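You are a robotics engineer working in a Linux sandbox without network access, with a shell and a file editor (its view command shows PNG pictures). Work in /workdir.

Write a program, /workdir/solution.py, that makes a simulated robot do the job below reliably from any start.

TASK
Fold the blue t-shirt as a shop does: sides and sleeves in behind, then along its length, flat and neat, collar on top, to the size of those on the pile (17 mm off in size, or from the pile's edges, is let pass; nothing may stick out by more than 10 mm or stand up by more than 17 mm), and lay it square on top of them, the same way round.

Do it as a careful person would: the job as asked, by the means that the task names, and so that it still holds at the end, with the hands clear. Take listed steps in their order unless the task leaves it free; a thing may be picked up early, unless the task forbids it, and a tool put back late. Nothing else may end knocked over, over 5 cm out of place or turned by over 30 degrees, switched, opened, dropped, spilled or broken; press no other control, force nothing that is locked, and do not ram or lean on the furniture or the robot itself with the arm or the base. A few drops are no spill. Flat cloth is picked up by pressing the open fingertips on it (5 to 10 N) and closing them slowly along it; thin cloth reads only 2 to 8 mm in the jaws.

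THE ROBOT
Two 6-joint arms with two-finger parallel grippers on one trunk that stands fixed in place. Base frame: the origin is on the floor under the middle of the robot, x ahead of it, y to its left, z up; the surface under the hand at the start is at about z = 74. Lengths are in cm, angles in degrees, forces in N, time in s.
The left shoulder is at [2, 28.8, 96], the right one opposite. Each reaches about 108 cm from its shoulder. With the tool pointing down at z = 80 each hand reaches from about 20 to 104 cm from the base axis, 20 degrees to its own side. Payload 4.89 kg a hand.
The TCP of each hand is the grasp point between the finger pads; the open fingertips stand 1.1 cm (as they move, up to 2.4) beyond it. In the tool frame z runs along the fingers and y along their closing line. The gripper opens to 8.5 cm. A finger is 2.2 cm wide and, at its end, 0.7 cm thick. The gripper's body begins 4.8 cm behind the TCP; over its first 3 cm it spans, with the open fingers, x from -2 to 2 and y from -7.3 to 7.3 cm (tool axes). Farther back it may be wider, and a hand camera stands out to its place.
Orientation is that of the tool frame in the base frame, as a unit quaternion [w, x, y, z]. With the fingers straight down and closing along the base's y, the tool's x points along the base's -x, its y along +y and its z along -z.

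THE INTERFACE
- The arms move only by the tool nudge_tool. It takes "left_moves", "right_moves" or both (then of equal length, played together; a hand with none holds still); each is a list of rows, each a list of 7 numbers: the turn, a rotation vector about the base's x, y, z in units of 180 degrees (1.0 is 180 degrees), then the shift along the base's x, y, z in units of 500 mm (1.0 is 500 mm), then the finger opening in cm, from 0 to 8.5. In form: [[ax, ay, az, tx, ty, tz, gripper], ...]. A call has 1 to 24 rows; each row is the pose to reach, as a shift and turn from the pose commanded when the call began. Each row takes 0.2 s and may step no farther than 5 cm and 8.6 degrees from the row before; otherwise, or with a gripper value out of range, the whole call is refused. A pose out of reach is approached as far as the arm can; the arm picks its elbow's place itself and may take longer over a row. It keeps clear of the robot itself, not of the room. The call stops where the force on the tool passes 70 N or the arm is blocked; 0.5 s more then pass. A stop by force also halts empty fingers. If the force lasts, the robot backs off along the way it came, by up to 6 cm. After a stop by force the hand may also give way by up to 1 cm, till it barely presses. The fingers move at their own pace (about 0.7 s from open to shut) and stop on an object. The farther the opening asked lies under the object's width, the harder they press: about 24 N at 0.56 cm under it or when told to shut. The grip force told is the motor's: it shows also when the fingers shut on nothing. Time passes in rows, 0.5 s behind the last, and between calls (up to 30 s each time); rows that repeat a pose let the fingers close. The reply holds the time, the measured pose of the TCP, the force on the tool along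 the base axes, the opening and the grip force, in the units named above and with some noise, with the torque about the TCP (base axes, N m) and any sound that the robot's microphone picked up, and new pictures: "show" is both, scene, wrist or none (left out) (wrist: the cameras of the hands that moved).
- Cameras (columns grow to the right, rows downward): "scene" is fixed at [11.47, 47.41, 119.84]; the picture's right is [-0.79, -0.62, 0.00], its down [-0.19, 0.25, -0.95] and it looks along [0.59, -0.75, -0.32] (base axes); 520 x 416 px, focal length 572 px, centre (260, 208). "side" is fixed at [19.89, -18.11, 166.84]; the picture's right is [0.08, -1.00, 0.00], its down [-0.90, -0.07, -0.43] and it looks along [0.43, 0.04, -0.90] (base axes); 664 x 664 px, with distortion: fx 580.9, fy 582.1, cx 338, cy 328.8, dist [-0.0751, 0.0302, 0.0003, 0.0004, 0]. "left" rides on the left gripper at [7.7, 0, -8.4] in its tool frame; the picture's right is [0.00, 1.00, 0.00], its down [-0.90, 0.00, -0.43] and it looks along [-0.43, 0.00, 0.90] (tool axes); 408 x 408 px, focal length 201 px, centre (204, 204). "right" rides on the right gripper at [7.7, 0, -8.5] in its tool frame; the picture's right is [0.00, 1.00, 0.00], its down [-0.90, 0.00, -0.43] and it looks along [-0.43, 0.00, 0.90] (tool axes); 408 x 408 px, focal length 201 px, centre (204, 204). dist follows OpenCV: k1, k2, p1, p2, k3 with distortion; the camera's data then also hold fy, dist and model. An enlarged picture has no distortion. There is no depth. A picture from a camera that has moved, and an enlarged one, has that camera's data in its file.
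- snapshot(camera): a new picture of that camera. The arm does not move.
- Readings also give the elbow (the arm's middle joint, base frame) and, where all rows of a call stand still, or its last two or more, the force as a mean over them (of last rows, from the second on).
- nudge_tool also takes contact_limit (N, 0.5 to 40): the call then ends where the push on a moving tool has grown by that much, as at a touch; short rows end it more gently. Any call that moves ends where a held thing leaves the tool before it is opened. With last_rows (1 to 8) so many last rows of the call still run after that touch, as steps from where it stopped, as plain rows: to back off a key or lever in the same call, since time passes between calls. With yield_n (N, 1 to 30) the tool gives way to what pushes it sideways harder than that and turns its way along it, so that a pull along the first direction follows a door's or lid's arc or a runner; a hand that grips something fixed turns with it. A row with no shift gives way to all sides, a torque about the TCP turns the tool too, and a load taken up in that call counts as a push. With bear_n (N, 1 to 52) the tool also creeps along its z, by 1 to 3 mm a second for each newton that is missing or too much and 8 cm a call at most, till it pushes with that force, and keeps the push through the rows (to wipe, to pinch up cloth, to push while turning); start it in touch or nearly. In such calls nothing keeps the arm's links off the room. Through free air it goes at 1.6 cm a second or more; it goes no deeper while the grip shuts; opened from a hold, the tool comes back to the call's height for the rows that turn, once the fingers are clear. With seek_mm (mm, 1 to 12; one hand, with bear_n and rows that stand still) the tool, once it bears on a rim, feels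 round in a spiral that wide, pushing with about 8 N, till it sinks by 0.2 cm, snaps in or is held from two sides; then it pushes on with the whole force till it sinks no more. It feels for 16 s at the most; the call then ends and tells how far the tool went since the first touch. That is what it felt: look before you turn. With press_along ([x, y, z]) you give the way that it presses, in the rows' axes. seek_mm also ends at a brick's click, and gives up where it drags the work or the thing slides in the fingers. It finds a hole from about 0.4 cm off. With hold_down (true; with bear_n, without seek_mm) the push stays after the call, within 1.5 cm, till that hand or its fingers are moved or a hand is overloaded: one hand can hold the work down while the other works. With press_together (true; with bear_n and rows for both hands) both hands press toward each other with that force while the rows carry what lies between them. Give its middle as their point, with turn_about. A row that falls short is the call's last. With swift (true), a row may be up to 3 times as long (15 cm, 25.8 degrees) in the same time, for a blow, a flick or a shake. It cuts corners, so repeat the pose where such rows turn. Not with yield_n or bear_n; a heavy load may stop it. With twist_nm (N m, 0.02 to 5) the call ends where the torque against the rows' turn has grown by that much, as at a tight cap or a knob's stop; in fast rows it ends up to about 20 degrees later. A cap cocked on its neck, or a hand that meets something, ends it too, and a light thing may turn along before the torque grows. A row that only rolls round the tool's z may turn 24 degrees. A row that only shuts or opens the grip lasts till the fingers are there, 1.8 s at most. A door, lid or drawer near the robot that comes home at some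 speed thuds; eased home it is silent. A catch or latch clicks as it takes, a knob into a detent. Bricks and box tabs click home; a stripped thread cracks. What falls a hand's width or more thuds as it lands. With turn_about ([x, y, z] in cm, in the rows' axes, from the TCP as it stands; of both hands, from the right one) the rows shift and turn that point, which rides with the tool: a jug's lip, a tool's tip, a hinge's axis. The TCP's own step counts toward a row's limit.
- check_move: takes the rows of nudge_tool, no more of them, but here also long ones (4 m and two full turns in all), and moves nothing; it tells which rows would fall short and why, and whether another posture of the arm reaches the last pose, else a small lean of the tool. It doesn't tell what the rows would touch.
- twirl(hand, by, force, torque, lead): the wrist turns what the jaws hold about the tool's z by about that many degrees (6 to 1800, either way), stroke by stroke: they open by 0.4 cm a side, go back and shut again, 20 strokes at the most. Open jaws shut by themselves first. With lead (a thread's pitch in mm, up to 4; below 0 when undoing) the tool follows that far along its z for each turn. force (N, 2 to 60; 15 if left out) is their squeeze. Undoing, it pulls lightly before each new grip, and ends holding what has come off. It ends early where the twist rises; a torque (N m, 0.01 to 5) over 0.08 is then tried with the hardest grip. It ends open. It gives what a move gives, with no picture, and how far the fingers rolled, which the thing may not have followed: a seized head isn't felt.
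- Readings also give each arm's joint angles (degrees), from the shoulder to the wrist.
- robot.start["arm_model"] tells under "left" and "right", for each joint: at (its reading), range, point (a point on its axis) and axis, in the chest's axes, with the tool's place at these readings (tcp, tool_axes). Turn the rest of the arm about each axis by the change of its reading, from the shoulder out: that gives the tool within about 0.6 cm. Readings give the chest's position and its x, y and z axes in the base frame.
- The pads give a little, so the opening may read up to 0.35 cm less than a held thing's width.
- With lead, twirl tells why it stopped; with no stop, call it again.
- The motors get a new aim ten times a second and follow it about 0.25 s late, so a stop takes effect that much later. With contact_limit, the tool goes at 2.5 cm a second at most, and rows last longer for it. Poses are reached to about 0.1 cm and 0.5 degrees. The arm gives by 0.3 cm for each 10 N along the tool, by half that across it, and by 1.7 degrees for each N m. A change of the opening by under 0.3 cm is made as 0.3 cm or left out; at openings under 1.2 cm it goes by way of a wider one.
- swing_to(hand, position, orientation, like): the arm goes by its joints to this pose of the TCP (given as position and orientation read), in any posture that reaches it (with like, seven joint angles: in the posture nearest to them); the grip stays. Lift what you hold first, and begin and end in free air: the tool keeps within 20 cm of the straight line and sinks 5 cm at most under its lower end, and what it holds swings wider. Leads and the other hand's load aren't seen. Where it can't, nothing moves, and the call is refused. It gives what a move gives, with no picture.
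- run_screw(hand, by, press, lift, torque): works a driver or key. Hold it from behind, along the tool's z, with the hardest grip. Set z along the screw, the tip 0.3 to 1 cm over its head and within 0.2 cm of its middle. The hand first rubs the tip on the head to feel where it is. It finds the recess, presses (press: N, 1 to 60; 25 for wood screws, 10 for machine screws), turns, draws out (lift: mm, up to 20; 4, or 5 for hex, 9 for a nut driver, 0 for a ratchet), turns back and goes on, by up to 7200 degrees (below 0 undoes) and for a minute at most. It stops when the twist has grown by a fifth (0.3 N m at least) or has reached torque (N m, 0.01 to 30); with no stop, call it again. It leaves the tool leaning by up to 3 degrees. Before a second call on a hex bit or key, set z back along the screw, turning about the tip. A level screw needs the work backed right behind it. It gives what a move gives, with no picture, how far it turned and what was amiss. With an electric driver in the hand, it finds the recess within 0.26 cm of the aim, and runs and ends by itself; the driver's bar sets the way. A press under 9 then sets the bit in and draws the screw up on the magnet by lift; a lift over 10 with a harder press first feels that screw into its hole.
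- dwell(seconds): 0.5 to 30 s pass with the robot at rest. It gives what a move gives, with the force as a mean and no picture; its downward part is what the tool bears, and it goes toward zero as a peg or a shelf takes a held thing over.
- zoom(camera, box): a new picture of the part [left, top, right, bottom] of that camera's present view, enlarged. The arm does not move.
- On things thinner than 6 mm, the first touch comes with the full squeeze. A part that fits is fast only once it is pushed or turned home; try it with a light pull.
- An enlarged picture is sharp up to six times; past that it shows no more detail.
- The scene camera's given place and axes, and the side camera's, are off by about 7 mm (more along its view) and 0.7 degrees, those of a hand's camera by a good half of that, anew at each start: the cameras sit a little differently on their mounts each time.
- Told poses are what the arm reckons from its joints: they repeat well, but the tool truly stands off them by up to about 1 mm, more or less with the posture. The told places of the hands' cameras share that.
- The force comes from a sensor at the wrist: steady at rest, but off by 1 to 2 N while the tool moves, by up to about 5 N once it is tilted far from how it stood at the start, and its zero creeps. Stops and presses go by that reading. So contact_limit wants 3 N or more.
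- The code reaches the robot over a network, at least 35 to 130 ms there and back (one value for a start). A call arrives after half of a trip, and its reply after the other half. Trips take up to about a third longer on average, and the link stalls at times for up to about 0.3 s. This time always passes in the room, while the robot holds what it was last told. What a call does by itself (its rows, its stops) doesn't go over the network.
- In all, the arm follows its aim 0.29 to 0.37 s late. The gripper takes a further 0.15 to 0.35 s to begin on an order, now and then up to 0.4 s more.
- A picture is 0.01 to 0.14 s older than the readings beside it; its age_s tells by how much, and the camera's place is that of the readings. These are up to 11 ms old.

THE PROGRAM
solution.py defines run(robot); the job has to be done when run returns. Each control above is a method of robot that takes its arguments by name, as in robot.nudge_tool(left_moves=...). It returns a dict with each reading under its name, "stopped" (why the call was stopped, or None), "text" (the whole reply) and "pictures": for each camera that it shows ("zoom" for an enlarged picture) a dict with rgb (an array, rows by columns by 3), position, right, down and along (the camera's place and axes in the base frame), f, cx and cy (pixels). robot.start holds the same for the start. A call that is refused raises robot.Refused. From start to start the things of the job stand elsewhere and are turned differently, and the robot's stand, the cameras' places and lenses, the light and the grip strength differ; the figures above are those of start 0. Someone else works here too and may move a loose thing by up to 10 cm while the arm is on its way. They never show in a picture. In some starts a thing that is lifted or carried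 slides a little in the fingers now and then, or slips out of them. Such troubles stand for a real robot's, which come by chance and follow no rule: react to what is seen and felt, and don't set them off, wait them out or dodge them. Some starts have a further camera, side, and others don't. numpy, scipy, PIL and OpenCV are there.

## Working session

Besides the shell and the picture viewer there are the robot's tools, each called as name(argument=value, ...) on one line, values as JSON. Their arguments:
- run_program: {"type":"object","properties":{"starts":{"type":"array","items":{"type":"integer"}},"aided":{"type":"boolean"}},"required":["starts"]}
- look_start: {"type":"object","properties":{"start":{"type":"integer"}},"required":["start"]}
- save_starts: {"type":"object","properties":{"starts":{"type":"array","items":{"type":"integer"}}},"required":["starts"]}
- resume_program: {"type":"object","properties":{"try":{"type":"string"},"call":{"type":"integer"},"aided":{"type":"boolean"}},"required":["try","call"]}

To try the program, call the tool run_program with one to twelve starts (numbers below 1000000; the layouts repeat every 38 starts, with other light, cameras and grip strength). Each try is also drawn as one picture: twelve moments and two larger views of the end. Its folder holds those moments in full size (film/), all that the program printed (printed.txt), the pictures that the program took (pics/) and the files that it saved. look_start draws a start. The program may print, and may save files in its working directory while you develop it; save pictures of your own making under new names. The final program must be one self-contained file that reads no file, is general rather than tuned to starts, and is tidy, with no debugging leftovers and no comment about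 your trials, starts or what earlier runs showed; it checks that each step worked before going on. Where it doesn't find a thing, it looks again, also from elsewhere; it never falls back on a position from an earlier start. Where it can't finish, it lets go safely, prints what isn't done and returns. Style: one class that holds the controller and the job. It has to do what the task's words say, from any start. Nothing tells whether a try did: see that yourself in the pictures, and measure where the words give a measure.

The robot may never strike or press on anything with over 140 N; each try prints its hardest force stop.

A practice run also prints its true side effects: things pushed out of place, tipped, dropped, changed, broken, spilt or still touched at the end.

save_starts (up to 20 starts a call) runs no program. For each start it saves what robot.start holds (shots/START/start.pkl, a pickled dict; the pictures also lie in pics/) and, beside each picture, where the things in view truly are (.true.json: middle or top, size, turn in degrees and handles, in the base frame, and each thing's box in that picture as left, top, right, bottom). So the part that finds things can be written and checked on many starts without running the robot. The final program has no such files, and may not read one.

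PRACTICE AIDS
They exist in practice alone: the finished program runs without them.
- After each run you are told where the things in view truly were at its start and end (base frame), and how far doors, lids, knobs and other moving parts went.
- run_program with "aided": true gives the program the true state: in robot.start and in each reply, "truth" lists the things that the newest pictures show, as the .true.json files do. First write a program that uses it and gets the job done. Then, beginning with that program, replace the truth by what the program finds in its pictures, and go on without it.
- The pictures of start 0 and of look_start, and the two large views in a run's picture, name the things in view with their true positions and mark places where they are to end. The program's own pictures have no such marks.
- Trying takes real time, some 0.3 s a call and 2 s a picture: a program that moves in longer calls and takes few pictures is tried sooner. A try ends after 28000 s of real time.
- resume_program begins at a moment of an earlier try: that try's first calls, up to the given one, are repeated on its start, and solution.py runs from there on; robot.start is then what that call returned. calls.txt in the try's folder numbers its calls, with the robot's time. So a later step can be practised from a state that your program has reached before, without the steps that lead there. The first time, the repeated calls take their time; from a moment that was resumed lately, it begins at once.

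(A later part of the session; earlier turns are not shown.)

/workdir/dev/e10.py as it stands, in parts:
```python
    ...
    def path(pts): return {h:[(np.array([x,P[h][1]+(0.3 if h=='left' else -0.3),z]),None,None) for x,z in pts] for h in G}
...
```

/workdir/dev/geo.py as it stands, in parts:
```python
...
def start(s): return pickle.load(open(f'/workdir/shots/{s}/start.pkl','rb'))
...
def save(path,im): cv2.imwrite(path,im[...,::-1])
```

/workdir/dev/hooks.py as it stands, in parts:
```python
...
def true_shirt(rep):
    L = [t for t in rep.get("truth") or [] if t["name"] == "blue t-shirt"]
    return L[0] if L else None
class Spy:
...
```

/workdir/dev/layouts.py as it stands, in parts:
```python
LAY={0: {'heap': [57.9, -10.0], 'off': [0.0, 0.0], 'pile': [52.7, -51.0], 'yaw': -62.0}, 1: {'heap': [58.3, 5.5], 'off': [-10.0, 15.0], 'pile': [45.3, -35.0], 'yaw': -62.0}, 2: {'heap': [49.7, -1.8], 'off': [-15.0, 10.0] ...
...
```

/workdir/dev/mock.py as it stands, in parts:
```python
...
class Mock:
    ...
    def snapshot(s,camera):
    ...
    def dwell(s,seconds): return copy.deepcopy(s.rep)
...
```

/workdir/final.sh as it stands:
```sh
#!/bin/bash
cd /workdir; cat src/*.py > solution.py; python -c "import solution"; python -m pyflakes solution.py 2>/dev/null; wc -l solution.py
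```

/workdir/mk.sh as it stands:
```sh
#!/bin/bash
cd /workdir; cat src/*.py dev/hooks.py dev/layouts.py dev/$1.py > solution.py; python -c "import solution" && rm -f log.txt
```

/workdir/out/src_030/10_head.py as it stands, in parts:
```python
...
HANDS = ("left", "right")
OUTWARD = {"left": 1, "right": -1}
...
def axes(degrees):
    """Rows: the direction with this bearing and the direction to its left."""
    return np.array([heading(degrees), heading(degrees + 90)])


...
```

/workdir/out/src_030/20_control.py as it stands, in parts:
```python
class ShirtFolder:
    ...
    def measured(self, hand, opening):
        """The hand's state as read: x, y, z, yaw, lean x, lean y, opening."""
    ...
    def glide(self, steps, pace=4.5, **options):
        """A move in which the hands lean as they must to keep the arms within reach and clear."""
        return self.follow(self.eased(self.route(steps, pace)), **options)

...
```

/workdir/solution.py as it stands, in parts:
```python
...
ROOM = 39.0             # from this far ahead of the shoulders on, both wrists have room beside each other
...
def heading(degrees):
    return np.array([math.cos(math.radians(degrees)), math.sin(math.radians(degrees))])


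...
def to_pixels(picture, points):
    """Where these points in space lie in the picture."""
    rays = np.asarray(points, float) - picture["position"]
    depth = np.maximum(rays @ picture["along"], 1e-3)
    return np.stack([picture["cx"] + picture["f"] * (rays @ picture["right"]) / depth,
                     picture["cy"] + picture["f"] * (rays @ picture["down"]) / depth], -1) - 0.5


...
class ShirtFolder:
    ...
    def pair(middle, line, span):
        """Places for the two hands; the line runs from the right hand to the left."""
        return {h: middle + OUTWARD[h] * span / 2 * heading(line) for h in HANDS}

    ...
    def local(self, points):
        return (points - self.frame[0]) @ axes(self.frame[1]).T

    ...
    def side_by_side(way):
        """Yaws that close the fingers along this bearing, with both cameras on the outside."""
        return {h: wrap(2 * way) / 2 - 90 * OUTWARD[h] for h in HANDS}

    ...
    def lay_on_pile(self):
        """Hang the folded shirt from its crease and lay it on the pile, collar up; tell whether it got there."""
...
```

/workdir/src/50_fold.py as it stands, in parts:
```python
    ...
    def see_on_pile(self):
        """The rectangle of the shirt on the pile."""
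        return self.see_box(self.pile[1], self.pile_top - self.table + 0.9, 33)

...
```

```bash
cd /workdir && python /tmp/t39b.py 029 030 | sort | paste - - ; for d in runs/02[89]_*; do echo -n "$d: "; grep -h -B3 "> laid\|ATTEMPT" $d/log.txt | grep "    T\|ATTEMPT" | sed -e 's/.*\] \([0-9.]*\) [0-9.]* \[\[.*/\1/' -e 's/.*ATTEMPT.*/|/' | tr '\n' ' '; echo; done | paste - - -
```

```text
 [0.43 0.38]	 [0.81 0.6 ]
 [1.29 0.7 ]]	288 [0.6 0.2] [0.64 0.18] [0.26 0.87]
290 [0.3 0.4] [0.34 0.49] [0.27 0.87]	295 [0.1 0.3] [0.18 0.3 ] [0.34 0.95]
297 [0.4 0.4] [0.44 0.44] [0.39 0.82]	297 [0.6 0.4] [0.64 0.45] [0.2 0.7]
301 [0.4 0.3] [0.38 0.34] [0.19 0.79]	302 [0.4 0.5] [0.4  0.44] [0.25 0.66]
302 [0.8 0.3] [0.78 0.32] [0.2  0.96]	304 [0.5 0.4] [0.51 0.4 ] [0.34 0.91]
306 [0.6 0.7] [0.69 0.7 ] [0.26 1.33]	306 [0.7 0.5] [0.71 0.46] [0.19 0.57]
318 [1.  0.2] [0.98 0.21] [0.21 0.65]	319 [0.5 0.3] [0.51 0.25] [0.14 1.43]
331 [0.3 0.4] [0.34 0.43] [0.48 0.66]	332 [0.3 0.3] [0.28 0.36] [0.25 0.87]
334 [0.7 0.6] [0.66 0.57] [0.25 1.4 ]	336 [0.2 0.4] [0.18 0.44] [0.29 1.05]
336 [0.2 0.4] [0.21 0.36] [0.34 0.94]	336 [0.5 0.6] [0.52 0.53] [0.16 0.82]
[[0.2  0.26]	
runs/028_start229: 82.0 81.1 | 	runs/028_start232: 82.1 81.3 | 	runs/028_start233: 81.8 81.1 | 
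runs/028_start235: 81.8 80.9 | 	runs/028_start238: 81.9 81.4 | 	runs/028_start239: 82.0 81.4 | 
runs/028_start240: 81.8 81.0 | 	runs/028_start241: 81.6 81.2 | 	runs/028_start243: 82.0 81.6 | 82.0 81.4 | 
runs/028_start244: 81.6 81.2 | 	runs/028_start248: 81.8 81.0 | 	runs/028_start249: 75.9 | 77.4 | 76.7 | 
runs/029_start281: 81.8 81.1 | 	runs/029_start287: 82.2 81.6 81.6 81.6 | 	runs/029_start288: 82.0 81.5 | 
runs/029_start290: 82.2 | | 	runs/029_start291: 82.3 | 82.0 81.4 | 	runs/029_start292: 82.2 81.5 | 
runs/029_start295: 81.9 81.3 | 	runs/029_start297: 82.6 | 82.0 | 	runs/029_start299: 82.1 81.4 | 
runs/029_start300: 81.6 81.2 | 	runs/029_start301: 82.6 81.8 | 	runs/029_start302: 82.1 81.2 | 82.1 81.4 | 
```

```bash
cd /workdir && tail -3 runs/029_start301/calls.txt; grep "> pile\|> laid" runs/029_start301/log.txt; cat > dev/x8.py <<'EOF'


@guarded
def run(robot):
    f=ShirtFolder.__new__(ShirtFolder); f.robot=Spy(robot); f.reading=robot.start; f.table=74.
    f.shoulder={h:np.array([6,42*OUTWARD[h],96.]) for h in HANDS}
    f.state={h:f.measured(h,robot.start[h+"_grip_width"]) for h in HANDS}
    L=LAY[301%38]; f.lookouts=np.array([(33.,-62),(80,25)]); f.right_wall=-75+L['off'][1]
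    f.pile=np.array(L['pile']),L['yaw']+90,22.9,18.9; f.pile_top=78.2; f.shirt=f.pile[0]; f.camera_error=np.zeros(3)
    def see(tag):
        box=f.see_on_pile(); t=true_shirt(f.robot.last); print(tag,t['top_z'],t['centre'],np.round(box[2:],1)); return box
    def pat(box,spots,low,opening=3,yaw=None):
        middle,way,length,width=box; yaw=way-math.copysign(90,way) if yaw is None else way+yaw; steps=[]
        for spot in spots:
            place=middle+np.multiply(spot,(length,width))@axes(way)
            steps+=[{"right":dict(xy=place,z=f.pile_top+h,yaw=yaw,lean=0,opening=opening)} for h in (5.1,1.8,low,low,low,5.1,5.1)]
        f.glide(steps)
    box=see('start')
    pat(box,[(u,0.2) for u in (0.3,0.15,0,-0.15)],0.7); box=see('left mid')
    pat(box,[(u,-0.2) for u in (0.3,0.15,0,-0.15)],0.7); box=see('right mid')
    pat(box,[(0.15,0.4),(-0.18,0.4),(0.36,0.4)],0.7); box=see('left edge')
    pat(box,[(0.15,-0.4),(-0.18,-0.4),(0.36,-0.4)],0.7); box=see('right edge')
    pat(box,[(0.38,0.2),(0.38,-0.2)],0.7); box=see('collar')
    f.pat(box); box=see('again')
    f.robot.dwell(seconds=15); box=see('dwell')
EOF
./mk.sh x8
```

```text
153 388.5 s nudge_tool
154 391.2 s nudge_tool
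155 391.2 s snapshot
  > pile [-0.18, -0.24] 2.22 22.61 18.67 78.51 [-0.41, 0.03, 0.33] 0.57
  > laid -0.01 u -0.71 0.17 v -0.73 -0.16 0.19 True [-0.94, -0.76, -1.0, -0.5]
  > laid -0.33 u -0.24 0.57 v -0.53 -0.16 0.23 True [-0.45, -0.3, -0.85, -0.52]
```

resume_program(try="029_start301", call=155, aided=true)

```text
start 301: the program ran to its end; ended at 485 s after 30 calls; force stops 0; side effects: none; picture: runs/031_start301/film.png
truly, at the start (base frame, cm): blue t-shirt middle [65.0, -8.0, 76.6], its own corners (two of the hem, then the upper outer ends) [[66.7, -8.8, 74.1], [63.5, -2.9, 74.1], [61.5, 0.8, 74.5], [71.3, -15.6, 74.1]], the middle of its top edge [65.4, 3.5, 74.1], 24% lying open; folded yellow t-shirt middle [56.3, -36.0, 77.1], turned -74.0 degrees; folded grey t-shirt middle [57.2, -34.8, 75.0], turned -76.0 degrees; scrap tray middle [62.5, 39.0, 75.1], turned -94.0 degrees; worn drive wheel middle [45.5, 35.0, 74.8], turned -90.0 degrees; new drive wheel middle [49.5, 42.0, 74.8], turned -90.0 degrees; extruder leaflet middle [82.9, 55.0, 87.3], turned -90.0 degrees
truly, at the end (base frame, cm): blue t-shirt middle [55.5, -36.2, 79.4], its own corners (two of the hem, then the upper outer ends) [[61.1, -27.7, 78.5], [63.5, -38.2, 79.0], [62.2, -35.6, 80.4], [60.5, -39.2, 79.2]], the middle of its top edge [67.1, -33.1, 78.3], 28% lying open; folded yellow t-shirt middle [56.2, -36.0, 77.1], turned -74.0 degrees; folded grey t-shirt middle [57.2, -34.8, 75.0], turned -76.0 degrees
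start 81.8 [55.6, -36.1, 79.5] [22.7 17.9]
left mid 81.8 [55.6, -36.1, 79.5] [22.7 17.8]
right mid 81.7 [55.6, -36.2, 79.5] [22.8 18. ]
left edge 81.7 [55.5, -36.1, 79.5] [22.7 17.9]
right edge 81.8 [55.5, -36.2, 79.4] [22.7 18. ]
collar 81.7 [55.5, -36.2, 79.4] [22.7 18. ]
again 81.7 [55.5, -36.2, 79.4] [23.  18.1]
dwell 81.7 [55.5, -36.2, 79.4] [23.  18.1]
```

```bash
cd /workdir && ./final.sh && awk 'length>120' solution.py
```

```text
1127 solution.py
```

run_program(starts=[343,345,348,350,354,357,359,360,361,362,374,379], aided=false)

```text
start 343: the program ran to its end; ended at 909 s after 357 calls; force stops 0; side effects: none; picture: runs/032_start343/film.png
truly, at the start (base frame, cm): blue t-shirt middle [58.3, 5.5, 76.6], its own corners (two of the hem, then the upper outer ends) [[60.2, 5.4, 74.1], [55.2, 9.8, 74.1], [52.0, 12.6, 74.5], [66.8, 0.5, 74.1]], the middle of its top edge [54.7, 16.4, 74.1], 24% lying open; folded yellow t-shirt middle [45.3, -35.0, 77.1], turned -62.0 degrees; folded grey t-shirt middle [45.9, -34.6, 75.0], turned -65.0 degrees; extruder leaflet middle [72.9, 60.0, 87.3], turned -90.0 degrees; scrap tray middle [52.5, 44.0, 75.1], turned -94.0 degrees; new drive wheel middle [39.5, 47.0, 74.8], turned -90.0 degrees
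truly, at the end (base frame, cm): blue t-shirt middle [43.4, -35.3, 79.5], its own corners (two of the hem, then the upper outer ends) [[48.5, -29.2, 78.6], [51.4, -35.3, 79.0], [47.0, -29.3, 80.1], [43.7, -29.2, 79.6]], the middle of its top edge [54.4, -28.6, 78.3], 29% lying open; folded yellow t-shirt middle [45.3, -35.0, 77.1], turned -62.0 degrees; folded grey t-shirt middle [45.9, -34.6, 75.0], turned -65.0 degrees
The shirt lies folded on the pile.

start 345: the program ran to its end; ended at 216 s after 90 calls; force stops 0; side effects: none; picture: runs/032_start345/film.png
truly, at the start (base frame, cm): blue t-shirt middle [51.6, -2.3, 76.6], its own corners (two of the hem, then the upper outer ends) [[53.2, -3.3, 74.1], [51.0, 3.0, 74.1], [49.5, 6.9, 74.5], [56.7, -10.8, 74.1]], the middle of its top edge [53.7, 9.0, 74.1], 24% lying open; folded yellow t-shirt middle [60.1, -28.1, 77.1], turned -75.0 degrees; folded grey t-shirt middle [61.1, -26.8, 75.0], turned -78.0 degrees; scrap tray middle [52.5, 44.0, 75.1], turned -94.0 degrees; worn drive wheel middle [35.5, 40.0, 74.8], turned -90.0 degrees; new drive wheel middle [39.5, 47.0, 74.8], turned -90.0 degrees; extruder leaflet middle [72.9, 60.0, 87.3], turned -90.0 degrees
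truly, at the end (base frame, cm): blue t-shirt middle [58.6, -28.4, 79.4], its own corners (two of the hem, then the upper outer ends) [[65.8, -21.4, 78.4], [65.5, -28.0, 78.3], [64.1, -25.8, 79.0], [60.6, -30.6, 79.0]], the middle of its top edge [69.8, -24.3, 78.3], 27% lying open; folded yellow t-shirt middle [60.1, -28.1, 77.1], turned -75.0 degrees; folded grey t-shirt middle [61.1, -26.8, 75.0], turned -78.0 degrees
The shirt lies folded on the pile.

start 348: the program ran to its end; ended at 275 s after 113 calls; force stops 0; side effects: none; picture: runs/032_start348/film.png
truly, at the start (base frame, cm): blue t-shirt middle [48.7, -19.6, 76.6], its own corners (two of the hem, then the upper outer ends) [[50.6, -19.8, 74.1], [45.9, -15.0, 74.1], [42.8, -12.1, 74.5], [57.0, -25.0, 74.1]], the middle of its top edge [45.8, -8.4, 74.1], 24% lying open; folded yellow t-shirt middle [39.2, -47.7, 77.1], turned -94.0 degrees; folded grey t-shirt middle [40.2, -47.8, 75.0], turned -97.0 degrees; scrap tray middle [47.5, 24.0, 75.1], turned -94.0 degrees; worn drive wheel middle [30.5, 20.0, 74.8], turned -90.0 degrees
truly, at the end (base frame, cm): blue t-shirt middle [37.6, -47.6, 79.3], its own corners (two of the hem, then the upper outer ends) [[47.3, -45.2, 78.5], [45.0, -52.5, 78.3], [42.4, -42.0, 79.8], [40.0, -49.9, 79.0]], the middle of its top edge [49.7, -48.5, 78.3], 28% lying open; folded yellow t-shirt middle [39.2, -47.7, 77.1], turned -94.0 degrees; folded grey t-shirt middle [40.2, -47.8, 75.0], turned -97.0 degrees; worn drive wheel middle [30.5, 20.0, 74.8], turned -90.0 degrees; scrap tray middle [47.5, 24.0, 75.1], turned -94.0 degrees; new drive wheel middle [34.5, 27.0, 74.8], turned -90.0 degrees
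The shirt lies folded on the pile.

start 350: the program ran to its end; ended at 216 s after 90 calls; force stops 0; side effects: none; picture: runs/032_start350/film.png
truly, at the start (base frame, cm): blue t-shirt middle [53.1, 9.3, 76.6], its own corners (two of the hem, then the upper outer ends) [[54.9, 9.0, 74.1], [50.6, 14.1, 74.1], [47.9, 17.3, 74.5], [60.8, 3.2, 74.1]], the middle of its top edge [51.1, 20.7, 74.1], 24% lying open; folded yellow t-shirt middle [44.8, -30.7, 77.1], turned -116.0 degrees; folded grey t-shirt middle [45.7, -30.3, 75.0], turned -119.0 degrees; scrap tray middle [52.5, 44.0, 75.1], turned -94.0 degrees
truly, at the end (base frame, cm): blue t-shirt middle [43.5, -29.9, 79.4], its own corners (two of the hem, then the upper outer ends) [[53.0, -31.9, 79.1], [50.3, -38.4, 78.3], [50.4, -27.4, 79.5], [43.6, -30.7, 79.2]], the middle of its top edge [53.9, -34.5, 78.3], 27% lying open; folded yellow t-shirt middle [44.8, -30.7, 77.1], turned -116.0 degrees; folded grey t-shirt middle [45.7, -30.3, 75.0], turned -119.0 degrees
The shirt lies folded on the pile.

start 354: the program ran to its end; ended at 281 s after 113 calls; force stops 0; side effects: none; picture: runs/032_start354/film.png
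truly, at the start (base frame, cm): blue t-shirt middle [55.1, 1.4, 76.6], its own corners (two of the hem, then the upper outer ends) [[57.0, 1.0, 74.1], [52.9, 6.2, 74.1], [50.2, 9.5, 74.5], [62.6, -5.0, 74.1]], the middle of its top edge [53.6, 12.8, 74.1], 24% lying open; folded yellow t-shirt middle [52.2, -37.1, 77.1], turned -56.0 degrees; folded grey t-shirt middle [52.6, -36.5, 75.0], turned -59.0 degrees; scrap tray middle [52.5, 39.0, 75.1], turned -94.0 degrees; worn drive wheel middle [35.5, 35.0, 74.8], turned -90.0 degrees; new drive wheel middle [39.5, 42.0, 74.8], turned -90.0 degrees
truly, at the end (base frame, cm): blue t-shirt middle [51.1, -38.0, 79.4], its own corners (two of the hem, then the upper outer ends) [[54.4, -29.4, 78.3], [59.2, -36.8, 78.7], [53.4, -30.6, 79.8], [53.7, -37.6, 78.6]], the middle of its top edge [62.1, -31.6, 78.3], 30% lying open; folded yellow t-shirt middle [52.2, -37.1, 77.1], turned -56.0 degrees; folded grey t-shirt middle [52.7, -36.5, 75.0], turned -59.0 degrees
The shirt lies folded on the pile.

start 357: the program ran to its end; ended at 280 s after 114 calls; force stops 0; side effects: none; picture: runs/032_start357/film.png
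truly, at the start (base frame, cm): blue t-shirt middle [46.3, -2.2, 76.6], its own corners (two of the hem, then the upper outer ends) [[47.7, -3.5, 74.1], [46.8, 3.2, 74.1], [46.2, 7.3, 74.5], [49.5, -11.5, 74.1]], the middle of its top edge [50.8, 8.4, 74.1], 24% lying open; folded yellow t-shirt middle [37.2, -33.1, 77.1], turned -69.0 degrees; folded grey t-shirt middle [38.0, -32.2, 75.0], turned -72.0 degrees; extruder leaflet middle [67.9, 60.0, 87.3], turned -90.0 degrees; scrap tray middle [47.5, 44.0, 75.1], turned -94.0 degrees
truly, at the end (base frame, cm): blue t-shirt middle [36.1, -34.0, 79.3], its own corners (two of the hem, then the upper outer ends) [[44.3, -26.9, 78.3], [44.6, -33.0, 78.4], [37.5, -28.6, 79.6], [40.1, -37.6, 79.4]], the middle of its top edge [47.6, -30.6, 78.3], 27% lying open; folded yellow t-shirt middle [37.2, -33.1, 77.1], turned -69.0 degrees; folded grey t-shirt middle [38.0, -32.2, 75.0], turned -72.0 degrees
The shirt lies folded on the pile.

start 359: the program ran to its end; ended at 1239 s after 489 calls; force stops 0; side effects: none; picture: runs/032_start359/film.png
truly, at the start (base frame, cm): blue t-shirt middle [54.4, 1.4, 76.6], its own corners (two of the hem, then the upper outer ends) [[56.3, 1.5, 74.1], [50.9, 5.3, 74.1], [47.4, 7.7, 74.5], [63.5, -2.6, 74.1]], the middle of its top edge [49.7, 11.8, 74.1], 24% lying open; scrap tray middle [52.5, 39.0, 75.1], turned -94.0 degrees; extruder leaflet middle [72.8, 55.0, 87.3], turned -90.0 degrees; folded yellow t-shirt middle [45.5, -46.0, 77.1], turned -104.0 degrees; new drive wheel middle [39.5, 42.0, 74.8], turned -90.0 degrees; worn drive wheel middle [35.5, 35.0, 74.8], turned -90.0 degrees; folded grey t-shirt middle [46.4, -46.1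, 75.0], turned -107.0 degrees
truly, at the end (base frame, cm): blue t-shirt middle [44.2, -46.7, 79.7], its own corners (two of the hem, then the upper outer ends) [[52.7, -45.3, 78.6], [52.0, -55.5, 79.9], [43.4, -51.8, 79.6], [45.7, -46.1, 78.6]], the middle of its top edge [54.8, -49.8, 78.3], 26% lying open; folded yellow t-shirt middle [45.4, -46.1, 77.1], turned -104.0 degrees; folded grey t-shirt middle [46.4, -46.1, 75.0], turned -107.0 degrees
Not done: the shirt does not lie square on the pile.

start 360: the program ran to its end; ended at 284 s after 112 calls; force stops 0; side effects: none; picture: runs/032_start360/film.png
truly, at the start (base frame, cm): blue t-shirt middle [73.0, 2.4, 76.6], its own corners (two of the hem, then the upper outer ends) [[74.6, 1.4, 74.1], [72.3, 7.7, 74.1], [70.8, 11.6, 74.5], [78.2, -6.0, 74.1]], the middle of its top edge [75.0, 13.7, 74.1], 24% lying open; worn drive wheel middle [55.5, 35.0, 74.8], turned -90.0 degrees; folded yellow t-shirt middle [69.1, -28.7, 77.1], turned -119.0 degrees; new drive wheel middle [59.5, 42.0, 74.8], turned -90.0 degrees; folded grey t-shirt middle [70.0, -28.3, 75.0], turned -121.0 degrees; scrap tray middle [72.5, 39.0, 75.1], turned -94.0 degrees
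truly, at the end (base frame, cm): blue t-shirt middle [67.7, -28.3, 79.5], its own corners (two of the hem, then the upper outer ends) [[77.6, -29.6, 79.2], [70.4, -33.5, 79.3], [72.5, -32.4, 78.3], [71.0, -31.6, 78.7]], the middle of its top edge [78.9, -32.3, 78.3], 28% lying open; folded yellow t-shirt middle [69.1, -28.7, 77.1], turned -119.0 degrees; folded grey t-shirt middle [70.0, -28.3, 75.0], turned -121.0 degrees
The shirt lies folded on the pile.

start 361: the program ran to its end; ended at 266 s after 113 calls; force stops 0; side effects: none; picture: runs/032_start361/film.png
truly, at the start (base frame, cm): blue t-shirt middle [59.5, 5.4, 76.6], its own corners (two of the hem, then the upper outer ends) [[61.4, 5.4, 74.1], [56.1, 9.5, 74.1], [52.7, 12.0, 74.5], [68.4, 1.1, 74.1]], the middle of its top edge [55.1, 16.0, 74.1], 24% lying open; folded yellow t-shirt middle [44.9, -25.0, 77.1], turned -81.0 degrees; folded grey t-shirt middle [46.0, -23.9, 75.0], turned -83.0 degrees; scrap tray middle [57.5, 44.0, 75.1], turned -94.0 degrees; worn drive wheel middle [40.5, 40.0, 74.8], turned -90.0 degrees; new drive wheel middle [44.5, 47.0, 74.8], turned -90.0 degrees; extruder leaflet middle [77.9, 60.0, 87.3], turned -90.0 degrees
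truly, at the end (base frame, cm): blue t-shirt middle [43.9, -25.4, 79.4], its own corners (two of the hem, then the upper outer ends) [[53.4, -19.4, 78.6], [52.7, -28.9, 78.3], [48.4, -22.4, 80.5], [48.0, -25.4, 80.1]], the middle of its top edge [54.8, -23.8, 78.3], 27% lying open; folded yellow t-shirt middle [44.9, -25.0, 77.1], turned -81.0 degrees; folded grey t-shirt middle [46.0, -23.9, 75.0], turned -83.0 degrees
The shirt lies folded on the pile.

start 362: the program ran to its end; ended at 847 s after 342 calls; force stops 0; side effects: none; picture: runs/032_start362/film.png
truly, at the start (base frame, cm): blue t-shirt middle [55.6, -7.6, 76.6], its own corners (two of the hem, then the upper outer ends) [[57.2, -8.7, 74.1], [55.3, -2.3, 74.1], [54.0, 1.7, 74.5], [60.2, -16.4, 74.1]], the middle of its top edge [58.4, 3.5, 74.1], 24% lying open; folded yellow t-shirt middle [47.4, -38.4, 77.1], turned -101.0 degrees; folded grey t-shirt middle [48.4, -38.6, 75.0], turned -103.0 degrees; scrap tray middle [52.5, 39.0, 75.1], turned -94.0 degrees; worn drive wheel middle [35.5, 35.0, 74.8], turned -90.0 degrees; new drive wheel middle [39.5, 42.0, 74.8], turned -90.0 degrees
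truly, at the end (base frame, cm): blue t-shirt middle [46.3, -37.9, 79.3], its own corners (two of the hem, then the upper outer ends) [[56.4, -34.7, 78.7], [54.4, -42.8, 78.8], [51.6, -34.1, 80.2], [47.9, -42.3, 79.4]], the middle of its top edge [58.1, -37.8, 78.3], 28% lying open; folded yellow t-shirt middle [47.4, -38.4, 77.1], turned -101.0 degrees; folded grey t-shirt middle [48.4, -38.6, 75.0], turned -103.0 degrees
The shirt lies folded on the pile.

start 374: the program ran to its end; ended at 269 s after 112 calls; force stops 0; side effects: none; picture: runs/032_start374/film.png
truly, at the start (base frame, cm): blue t-shirt middle [48.9, -23.3, 76.6], its own corners (two of the hem, then the upper outer ends) [[50.8, -23.7, 74.1], [46.6, -18.5, 74.1], [44.0, -15.2, 74.5], [56.5, -29.6, 74.1]], the middle of its top edge [47.3, -11.9, 74.1], 24% lying open; folded yellow t-shirt middle [46.4, -48.9, 77.1], turned -89.0 degrees; folded grey t-shirt middle [47.4, -48.5, 75.0], turned -92.0 degrees; scrap tray middle [47.5, 24.0, 75.1], turned -94.0 degrees
truly, at the end (base frame, cm): blue t-shirt middle [44.9, -49.2, 79.3], its own corners (two of the hem, then the upper outer ends) [[54.3, -47.4, 78.6], [53.9, -52.8, 79.0], [49.2, -44.2, 79.5], [47.1, -53.9, 79.2]], the middle of its top edge [56.7, -48.1, 78.3], 27% lying open; folded yellow t-shirt middle [46.4, -48.9, 77.1], turned -89.0 degrees; folded grey t-shirt middle [47.4, -48.5, 75.0], turned -92.0 degrees; scrap tray middle [47.5, 24.0, 75.1], turned -94.0 degrees; worn drive wheel middle [30.5, 20.0, 74.8], turned -90.0 degrees; new drive wheel middle [34.5, 27.0, 74.8], turned -90.0 degrees
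The shirt lies folded on the pile.

start 379: the program ran to its end; ended at 337 s after 134 calls; force stops 0; side effects: none; picture: runs/032_start379/film.png
truly, at the start (base frame, cm): blue t-shirt middle [76.6, 6.8, 76.6], its own corners (two of the hem, then the upper outer ends) [[78.0, 5.6, 74.1], [76.9, 12.2, 74.1], [76.2, 16.3, 74.5], [80.0, -2.4, 74.1]], the middle of its top edge [80.8, 17.5, 74.1], 24% lying open; worn drive wheel middle [60.5, 40.0, 74.8], turned -90.0 degrees; new drive wheel middle [64.5, 47.0, 74.8], turned -90.0 degrees; scrap tray middle [77.5, 44.0, 75.1], turned -94.0 degrees; folded yellow t-shirt middle [69.5, -39.7, 77.1], turned -74.0 degrees; folded grey t-shirt middle [70.4, -38.5, 75.0], turned -77.0 degrees
truly, at the end (base frame, cm): blue t-shirt middle [69.1, -40.4, 79.4], its own corners (two of the hem, then the upper outer ends) [[76.3, -35.8, 78.7], [77.5, -41.8, 78.5], [76.0, -38.1, 79.3], [73.0, -42.2, 78.9]], the middle of its top edge [79.8, -36.6, 78.3], 29% lying open; folded yellow t-shirt middle [69.5, -39.7, 77.1], turned -74.0 degrees; folded grey t-shirt middle [70.4, -38.5, 75.0], turned -77.0 degrees
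The shirt lies folded on the pile.
```

```bash
cd /workdir; cp -r src out/src_032; python dev/t38.py 032 | cut -c5-; python dev/judge.py 032 340 343 345 348 350 354 357 359 360 361 362 374 379; cp out/a.png out/b.png; sed -i 's/        cv2.putText(im,f.{s}:{n} {b\[2\]/        if os.environ.get("SMALL")=="2":\n            kind=(on,small)\n            if kind==prev: ims.pop()\n            prev=kind\n&/' dev/seq3.py; SMALL=2 C=9 python dev/seq3.py 032 190 343:30:900 359:30:900 362:30:900
```

```text
357 x37 y-33 w21 pile 21.4 17.9 strip 43.0 16.9 pk 21.6 17.2 21.7 laid 21.7 18.1 pat 22.6 18.1 d 1.0 [-0.1 -0.2  0.1 -0.8] -2
348 x39 y-48 w-4 pile 22.0 18.1 strip 43.2 17.2 pk 20.9 17.3 21.2 laid 21.9 18.5 pat 22.9 18.4 d 2.0 [ 0.1  0.2 -0.5  0.1] 2
350 x45 y-31 w-26 pile 21.5 17.8 strip 42.8 16.8 pk 21.3 17.2 21.6 laid 21.5 18.2 pat 22.1 18.3 d 0.8 [ 0.1 -0.5 -0.4  0.1] 1
361 x45 y-25 w9 pile 22.1 18.3 strip 43.7 17.5 pk 21.4 17.6 21.8 laid 21.8 19.1 pat 22.6 19.5 d 1.1 [ 0.  -0.1  0.4  0.4] 2
343 x45 y-35 w28 pile 21.7 18.3 strip 43.4 17.1 pk 21.2 17.0 21.7 laid 21.7 19.7 pat 21.7 19.5 d 0.4 [-0.4 -0.6 -0.1  0.9] 3
343 x45 y-35 w28 pile 21.7 18.3 strip 43.5 19.5 pk 21.1 20.0 21.6 laid 22.0 21.7 pat 21.8 21.5 d 0.7 [-0.4 -0.5  1.2  1.4] -0
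343 x45 y-35 w28 pile 21.7 18.2 strip 42.7 17.6 pk 21.4 17.8 21.8 laid 22.4 18.6 pat 22.9 18.6 d 1.5 [ 0.4 -0.3 -0.5  0.2] -1
359 x46 y-46 w-14 pile 22.1 18.2 strip 43.5 17.3 pk 22.2 17.9 22.3 laid 22.5 20.2 pat 22.4 20.1 d 0.2 [ 0.3 -1.   1.9 -0.4] -4
359 x46 y-46 w-14 pile 22.1 18.1 strip 43.4 17.4 pk 21.5 17.5 21.8 laid 22.4 19.8 pat 23.2 19.9 d 1.7 [ 1.  -0.3  0.2  1.1] 2
359 x46 y-46 w-14 pile 22.3 18.2 strip 43.2 18.1 pk 21.1 18.6 21.3 laid 22.6 21.9 pat 22.5 21.8 d 1.4 [-0.4  0.5  1.6  1.4] 3
359 x46 y-46 w-14 pile 22.2 18.2 strip 43.3 17.3 pk 21.6 17.5 22.2 laid 22.1 21.5 pat 22.1 21.4 d 0.5 [-0.2 -0.2  2.1  0.8] 4
359 x46 y-46 w-14 pile 22.2 18.2 strip 44.1 17.7 pk 21.8 17.7 22.0 laid 21.8 19.4 pat 21.8 19.4 d 0.0 [-0.5 -0.3  1.1 -0.4] -0
374 x46 y-49 w1 pile 22.0 18.0 strip 43.4 16.8 pk 21.6 17.2 21.7 laid 21.4 18.1 pat 22.5 18.1 d 0.9 [-0.  -0.  -0.5 -0.1] 0
362 x47 y-38 w-11 pile 22.4 18.4 strip 44.3 17.7 pk 22.3 18.2 22.8 laid 21.9 20.7 pat 21.7 20.5 d -0.6 [ 0.1 -1.   0.5  1.2] 2
362 x47 y-38 w-11 pile 22.3 18.6 strip 43.7 17.9 pk 21.6 18.2 22.0 laid 21.9 19.1 pat 21.6 18.8 d 0.0 [ 0.7 -1.6 -0.6  0.8] 3
362 x47 y-38 w-11 pile 22.3 18.5 strip 44.1 16.9 pk 22.3 17.5 22.5 laid 22.4 19.3 pat 23.1 19.5 d 0.8 [ 0.5  0.4 -0.2  1.2] 5
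354 x52 y-37 w34 pile 21.8 18.3 strip 43.4 17.8 pk 21.8 17.8 22.3 laid 23.1 18.9 pat 23.8 18.9 d 1.9 [ 0.5  0.6  0.2 -0.1] -1
345 x60 y-28 w15 pile 21.6 18.0 strip 43.6 16.8 pk 21.5 16.9 21.8 laid 22.1 18.2 pat 22.8 18.2 d 1.3 [ 0.3  0.  -0.9  0.3] 2
360 x69 y-29 w-29 pile 22.3 19.0 strip 44.8 18.1 pk 22.0 18.3 22.5 laid 22.6 19.0 pat 23.6 18.8 d 1.6 [ 0.6  0.6 -0.1  0.5] 3
379 x70 y-40 w16 pile 21.9 18.1 strip 43.7 17.7 pk 21.6 18.0 21.9 laid 22.0 19.9 pat 23.0 19.9 d 1.4 [-0.4  0.6  1.   0. ] -1
343 size 22.9 x 18.6 turn -0.9 | far crease,collar,right,left [ 0.4 -0.4 -0.4  0.2] main [ 0.2 -1.  -1.  -0.2] cam [ 0.1 -0.3]
345 size 22.7 x 18.2 turn 2.6 | far crease,collar,right,left [ 0.3 -0.1 -0.9  0.2] main [-0.2 -1.4 -1.2 -0.6] cam [-0.1 -0.2]
348 size 22.9 x 18.4 turn 2.0 | far crease,collar,right,left [ 0.1  0.3 -0.4  0.1] main [-0.3 -0.9 -0.7 -0.6] cam [-0.   0.5]
350 size 22.1 x 18.3 turn 0.6 | far crease,collar,right,left [ 0.1 -0.5 -0.5 -0. ] main [-0.2 -2.  -1.1 -0.5] cam [-0.3  0.2]
354 size 23.6 x 18.9 turn -1.0 | far crease,collar,right,left [ 0.5  0.5  0.3 -0.2] main [-0.  -0.6 -0.1 -0.6] cam [ 0.1 -0.7]
357 size 22.6 x 18.2 turn -1.9 | far crease,collar,right,left [-0.1 -0.2  0.2 -0.8] main [-0.5 -1.3 -0.3 -1. ] cam [-0.3 -0.5]
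359 size 21.8 x 19.4 turn -0.5 | far crease,collar,right,left [-0.5 -0.3  1.1 -0.4] main [-0.9 -1.7  0.2 -1.2] cam [-0.4  0.2]
360 size 23.6 x 18.8 turn 3.7 | far crease,collar,right,left [ 0.6  0.5 -0.1  0.4] main [ 0.1 -1.3 -0.5 -0.3] cam [-0.5 -0.1]
361 size 22.5 x 19.5 turn 2.3 | far crease,collar,right,left [ 0.  -0.   0.4  0.5] main [-0.2 -1.5 -0.2 -0.7] cam [-0.9 -0.2]
362 size 23.0 x 19.5 turn 5.4 | far crease,collar,right,left [ 0.5  0.3 -0.2  1.3] main [-0.1 -1.4 -0.7  0.4] cam [-0.5  0.9]
374 size 22.6 x 18.1 turn 0.4 | far crease,collar,right,left [ 0.  -0.1 -0.5 -0.2] main [-0.2 -1.5 -0.9 -0.4] cam [-0.7  0.1]
379 size 23.0 x 19.8 turn -0.8 | far crease,collar,right,left [-0.4  0.8  1.1 -0. ] main [-0.6 -0.8  0.4 -0.7] cam [-0.3 -0.7]
```

View /workdir/out/a.png

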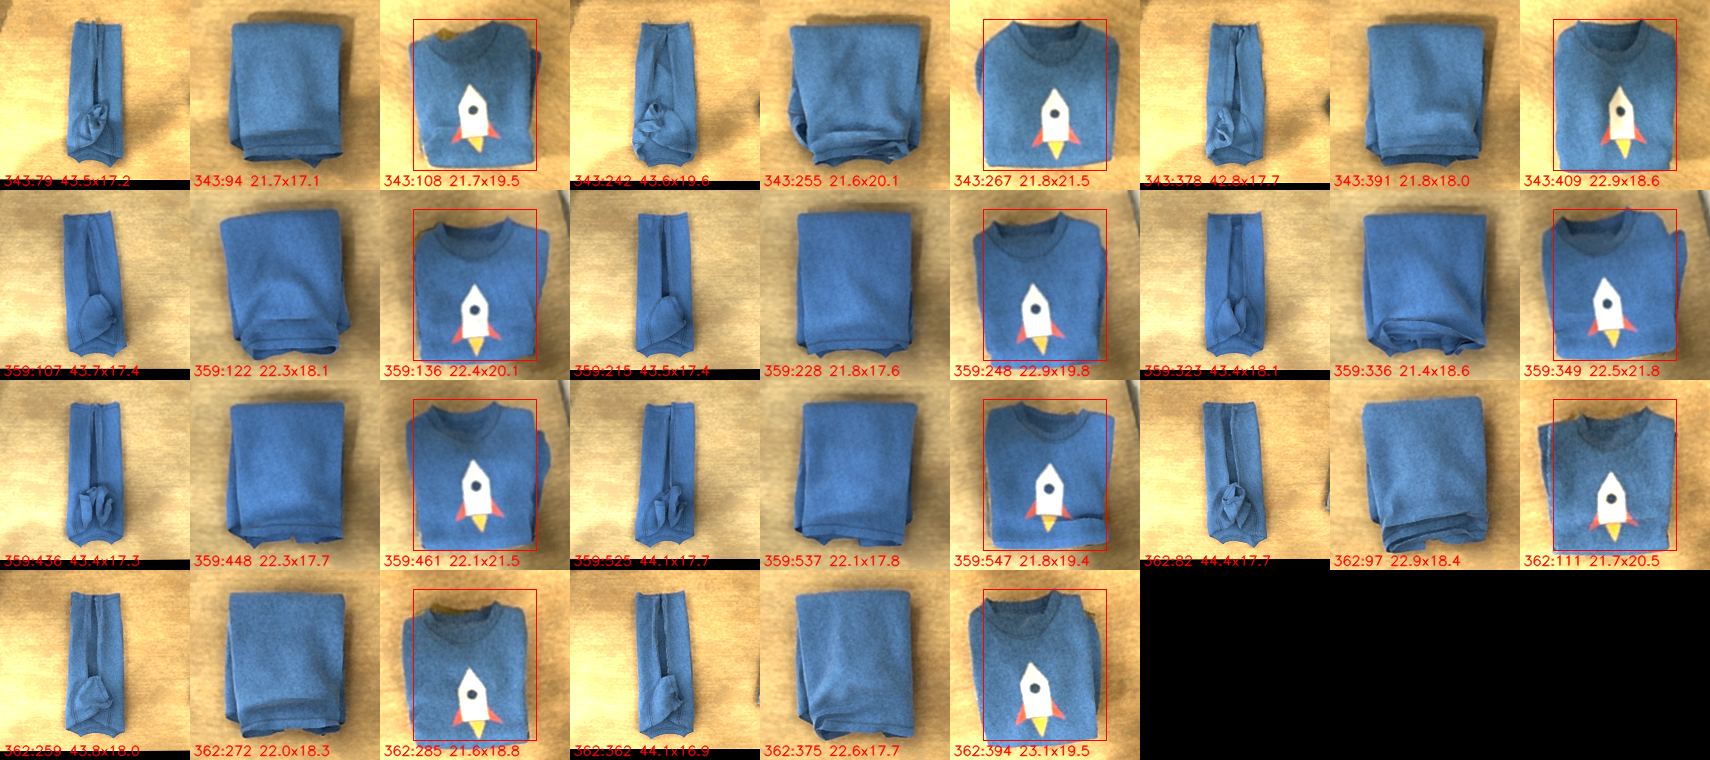

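```bash
cd /workdir && cat > dev/callof.py <<'EOF'
import sys,glob,os
run,s=sys.argv[1:3]; d=f'/workdir/runs/{run}_start{s}'
snaps=[l.split()[0] for l in open(d+'/calls.txt') if 'snapshot' in l]
pics=[os.path.basename(p)[:3] for p in sorted(glob.glob(d+'/pics/*.png')) if not os.path.basename(p).startswith('000')]
print(' '.join(f'{p}@{c}' for p,c in zip(pics,snaps) if int(sys.argv[3])<=int(p)<=int(sys.argv[4])))
EOF
python dev/callof.py 032 359 90 140; python dev/callof.py 032 362 60 115; python dev/callof.py 032 343 60 115; python dev/callof.py 030 306 60 115; python dev/callof.py 030 336 90 145; sed -n '/def pile_steps/,/def place_in/p;/def lay_on_pile/,/def see_on/p' src/50_fold.py
```

```text
097@74 107@82 117@90 119@92 122@94 134@104 136@106
071@53 082@61 092@69 094@71 097@73 109@83 111@85
068@52 079@60 089@68 091@70 094@72 106@82 108@84
069@52 079@60 090@68 092@70 094@72 107@82 109@84
098@75 108@83 117@91 120@93 122@95 134@105 141@111 143@113
    def pile_steps(self, pile, length, span):
        """The steps by which a folded shirt that hangs from its crease is laid on the pile.

        Close to the robot the fingers point back, so that the wrists stay out where there is room for both.
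        """
        middle, way, _, _ = pile
        end, hanging, yaws = 2.15 - length / 2, length - 1.5, self.side_by_side(way)
        path = [(hanging + 2, hanging + 3, 20)] * 4 + [
            (hanging + 2, hanging + 1, 20), (hanging - 1, hanging - 2.5, 20), (13, 11.5, 20), (6, 4.3, 5), (0, 1.2, 5)]
        steps = []
        for ahead, height, lean in path:
            centre = middle + self.aim + (end + ahead) * heading(way)
            room = self.pair(centre, way + 90, span)["right"][0] - self.shoulder["right"][0] - ROOM
            lean = np.clip(2 * room, -28, lean)
            places = self.pair(centre + 0.02 * max(0, -lean) * heading(way), way + 90, span)
            z = self.pile_top + height + 0.03 * max(0, -lean)
            steps.append({h: dict(xy=places[h], z=z, yaw=yaws[h], lean=lean * heading(way)) for h in HANDS})
        return steps

    def place_in_reach(self):
    def lay_on_pile(self):
        """Hang the folded shirt from its crease and lay it on the pile, collar up; tell whether it got there."""
        for depth in (1.5, 1.9, 2.3):
            box = self.see_box(180, 1.3, 28)
            grips = self.end_grips(box, 1.9, depth)
            if self.pinch(grips, self.side_by_side(box[1]), 3.8, 1.2):
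                break
        else:
            return False
        lift = [{h: dict(xy=grips[h] + shift * heading(box[1]), z=self.table + height) for h in HANDS}
                for shift, height in ((0.5, 7.5), (4.5, 16.5), (6.5, 24.5), (8, 29))]
        lay = self.pile_steps(self.pile, box[2], np.linalg.norm(grips["left"] - grips["right"]) + 0.5)
        if self.carry(lift + lay[:4], 3.5):
            self.carry(lay[4:], 3)
        if self.state["right"][2] > self.pile_top + 5 or depth_inside(box_outline(self.pile), self.state["right"]) < -4:
            self.put_down()
            return False
        self.move([both(opening=3)])
        self.glide([both(by=(0, 0, 5)), both(by=(*6 * heading(self.pile[1]), 6))], 3)
        self.shirt = self.pile[0]
        return True

    def see_on_pile(self):
```

View /workdir/out/b.png

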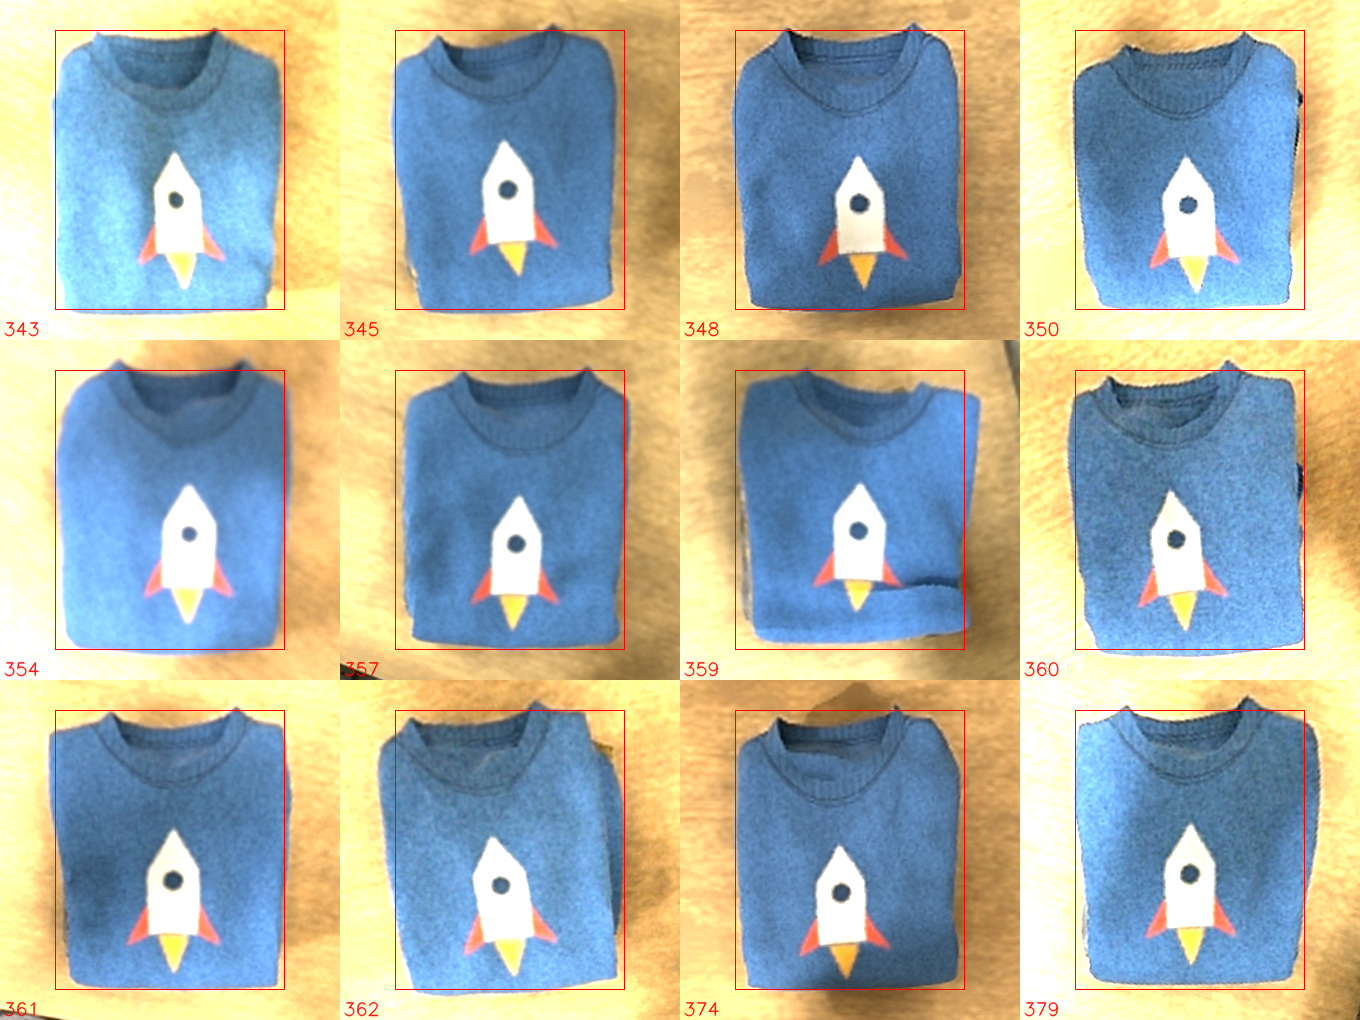

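```bash
cd /workdir && cat > dev/x9.py <<'EOF'


import json
V=json.loads(r'''@V@''')
class Dev(ShirtFolder):
    def pile_steps(self, pile, length, span):
        middle, way, _, _ = pile
        end, h, yaws = 2.15 - length / 2, length - 1.5, self.side_by_side(way)
        path = eval(V.get('path',"[(h + 2, h + 3, 20)] * 4 + [(h + 2, h + 1, 20), (h - 1, h - 2.5, 20), (13, 11.5, 20), (6, 4.3, 5), (0, 1.2, 5)]"),{'h':h})
        steps = []
        for ahead, height, lean in path:
            centre = middle + self.aim + (end + ahead) * heading(way)
            room = self.pair(centre, way + 90, span)["right"][0] - self.shoulder["right"][0] - ROOM
            lean = np.clip(2 * room, -28, lean)
            places = self.pair(centre + 0.02 * max(0, -lean) * heading(way), way + 90, span)
            z = self.pile_top + height + 0.03 * max(0, -lean)
            steps.append({k: dict(xy=places[k], z=z, yaw=yaws[k], lean=lean * heading(way)) for k in HANDS})
        return steps
    def end_grips(s,box,margin,depth): return super().end_grips(box,V.get('margin',margin),V.get('depth',depth))
    def shot(s):
        P=s.robot.start_scene; c=to_pixels(P,np.array([[*s.pile[0],86.]]))[0]; r=V.get('r',105)
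        c=np.clip(c,r,(520-r,416-r)); s.robot.zoom(camera='scene',box=[int(c[0]-r),int(c[1]-r),int(c[0]+r),int(c[1]+r)])
    def carry(s,steps,pace=4.5,**o):
        if not V.get('film'): return super().carry(steps,pace,**o)
        for part in ([steps] if len(steps)>7 else [[x] for x in steps]):
            r=super().carry(part,pace,**o); s.shot()
        return r
@guarded
def run(robot):
    f=Dev.__new__(Dev); f.robot=Spy(robot); f.reading=robot.start; f.table=74.
    f.shoulder={h:np.array([6,42*OUTWARD[h],96.]) for h in HANDS}
    f.state={h:f.measured(h,robot.start[h+"_grip_width"]) for h in HANDS}
    L=LAY[V['start']%38]; f.front,f.back,f.left_end=33+L['off'][0],95+L['off'][0],24+L['off'][1]; f.right_wall=-75+L['off'][1]
    f.lookouts=np.array([(33.,f.right_wall+21),(f.back-20,25)]); f.aim=np.zeros(2)
    f.pile=np.array(L['pile']),L['yaw']+90,22.9,18.9; f.pile_top=78.2; f.shirt=np.array([f.front+16,L['off'][1]]); f.camera_error=np.zeros(3)
    if V.get('film'): f.robot.start_scene=f.robot.snapshot(camera='scene')['pictures']['scene']
    def see(tag):
        box=f.see_on_pile(); t=true_shirt(f.robot.last); A=axes(f.pile[1]); local=(f.outline-f.pile[0])@A.T
        c=(np.array(t['own_corners'][:2]+[t['neck']])[:,:2]-f.pile[0])@A.T
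        print(tag,t['top_z'],np.round(box[2:],1),'turn %.1f'%(box[1]-f.pile[1]),np.round((np.array([-local.min(0),local.max(0)])-(11.45,9.45)).T.ravel(),1),'hem,neck',np.round(c,1).tolist()); return box
    f.lay_on_pile(); box=see('laid')
    if V.get('film'): f.shot()
    f.pat(box); see('pat')
EOF
cat > v9.sh <<'EOF'
#!/bin/bash
cd /workdir; ./mk.sh x9 2>/dev/null; python - "$1" <<'P'
import sys; s=open('solution.py').read().replace('@V@',sys.argv[1]); open('solution.py','w').write(s)
P
python -c "import solution"
EOF
chmod +x v9.sh; ./v9.sh '{"start":362,"film":1}'
```

```text
(no output)
```

resume_program(try="032_start362", call=71, aided=true)

```text
start 362: the program ran to its end; ended at 226 s after 30 calls; force stops 0; side effects: none; picture: runs/033_start362/film.png
truly, at the start (base frame, cm): blue t-shirt middle [55.6, -7.6, 76.6], its own corners (two of the hem, then the upper outer ends) [[57.2, -8.7, 74.1], [55.3, -2.3, 74.1], [54.0, 1.7, 74.5], [60.2, -16.4, 74.1]], the middle of its top edge [58.4, 3.5, 74.1], 24% lying open; folded yellow t-shirt middle [47.4, -38.4, 77.1], turned -101.0 degrees; folded grey t-shirt middle [48.4, -38.6, 75.0], turned -103.0 degrees; scrap tray middle [52.5, 39.0, 75.1], turned -94.0 degrees; worn drive wheel middle [35.5, 35.0, 74.8], turned -90.0 degrees; new drive wheel middle [39.5, 42.0, 74.8], turned -90.0 degrees
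truly, at the end (base frame, cm): blue t-shirt middle [46.1, -38.5, 79.3], its own corners (two of the hem, then the upper outer ends) [[58.0, -33.2, 78.9], [54.7, -44.5, 78.7], [47.3, -42.4, 79.1], [48.0, -35.9, 78.7]], the middle of its top edge [56.9, -40.5, 78.3], 28% lying open; folded yellow t-shirt middle [47.4, -38.4, 77.1], turned -101.0 degrees; folded grey t-shirt middle [48.4, -38.6, 75.0], turned -103.0 degrees
laid 81.5 [22.3 20.1] turn -0.8 [ 0.5 -0.9  0.1  1.2] hem,neck [[9.3, 6.8], [8.2, -4.5], [9.6, -0.3]]
pat 81.0 [22.8 20. ] turn -1.1 [ 0.9 -0.8  0.   1.3] hem,neck [[9.4, 7.1], [8.3, -4.6], [9.7, -0.2]]
```

```bash
cd /workdir; cat > dev/zs.py <<'EOF'
import sys,glob; import numpy as np; from PIL import Image
ims=[np.array(Image.open(p).convert('RGB').resize((400,400))) for r in sys.argv[1:] for p in sorted(glob.glob(f'/workdir/runs/{r}_*/pics/*zoom*.png'))]
C=4; rows=[ims[i:i+C] for i in range(0,len(ims),C)]
Image.fromarray(np.vstack([np.hstack(r+[np.zeros((400,400,3),np.uint8)]*(C-len(r))) for r in rows])).save('/workdir/out/a.png')
EOF
python dev/zs.py 033
```

```text
(no output)
```

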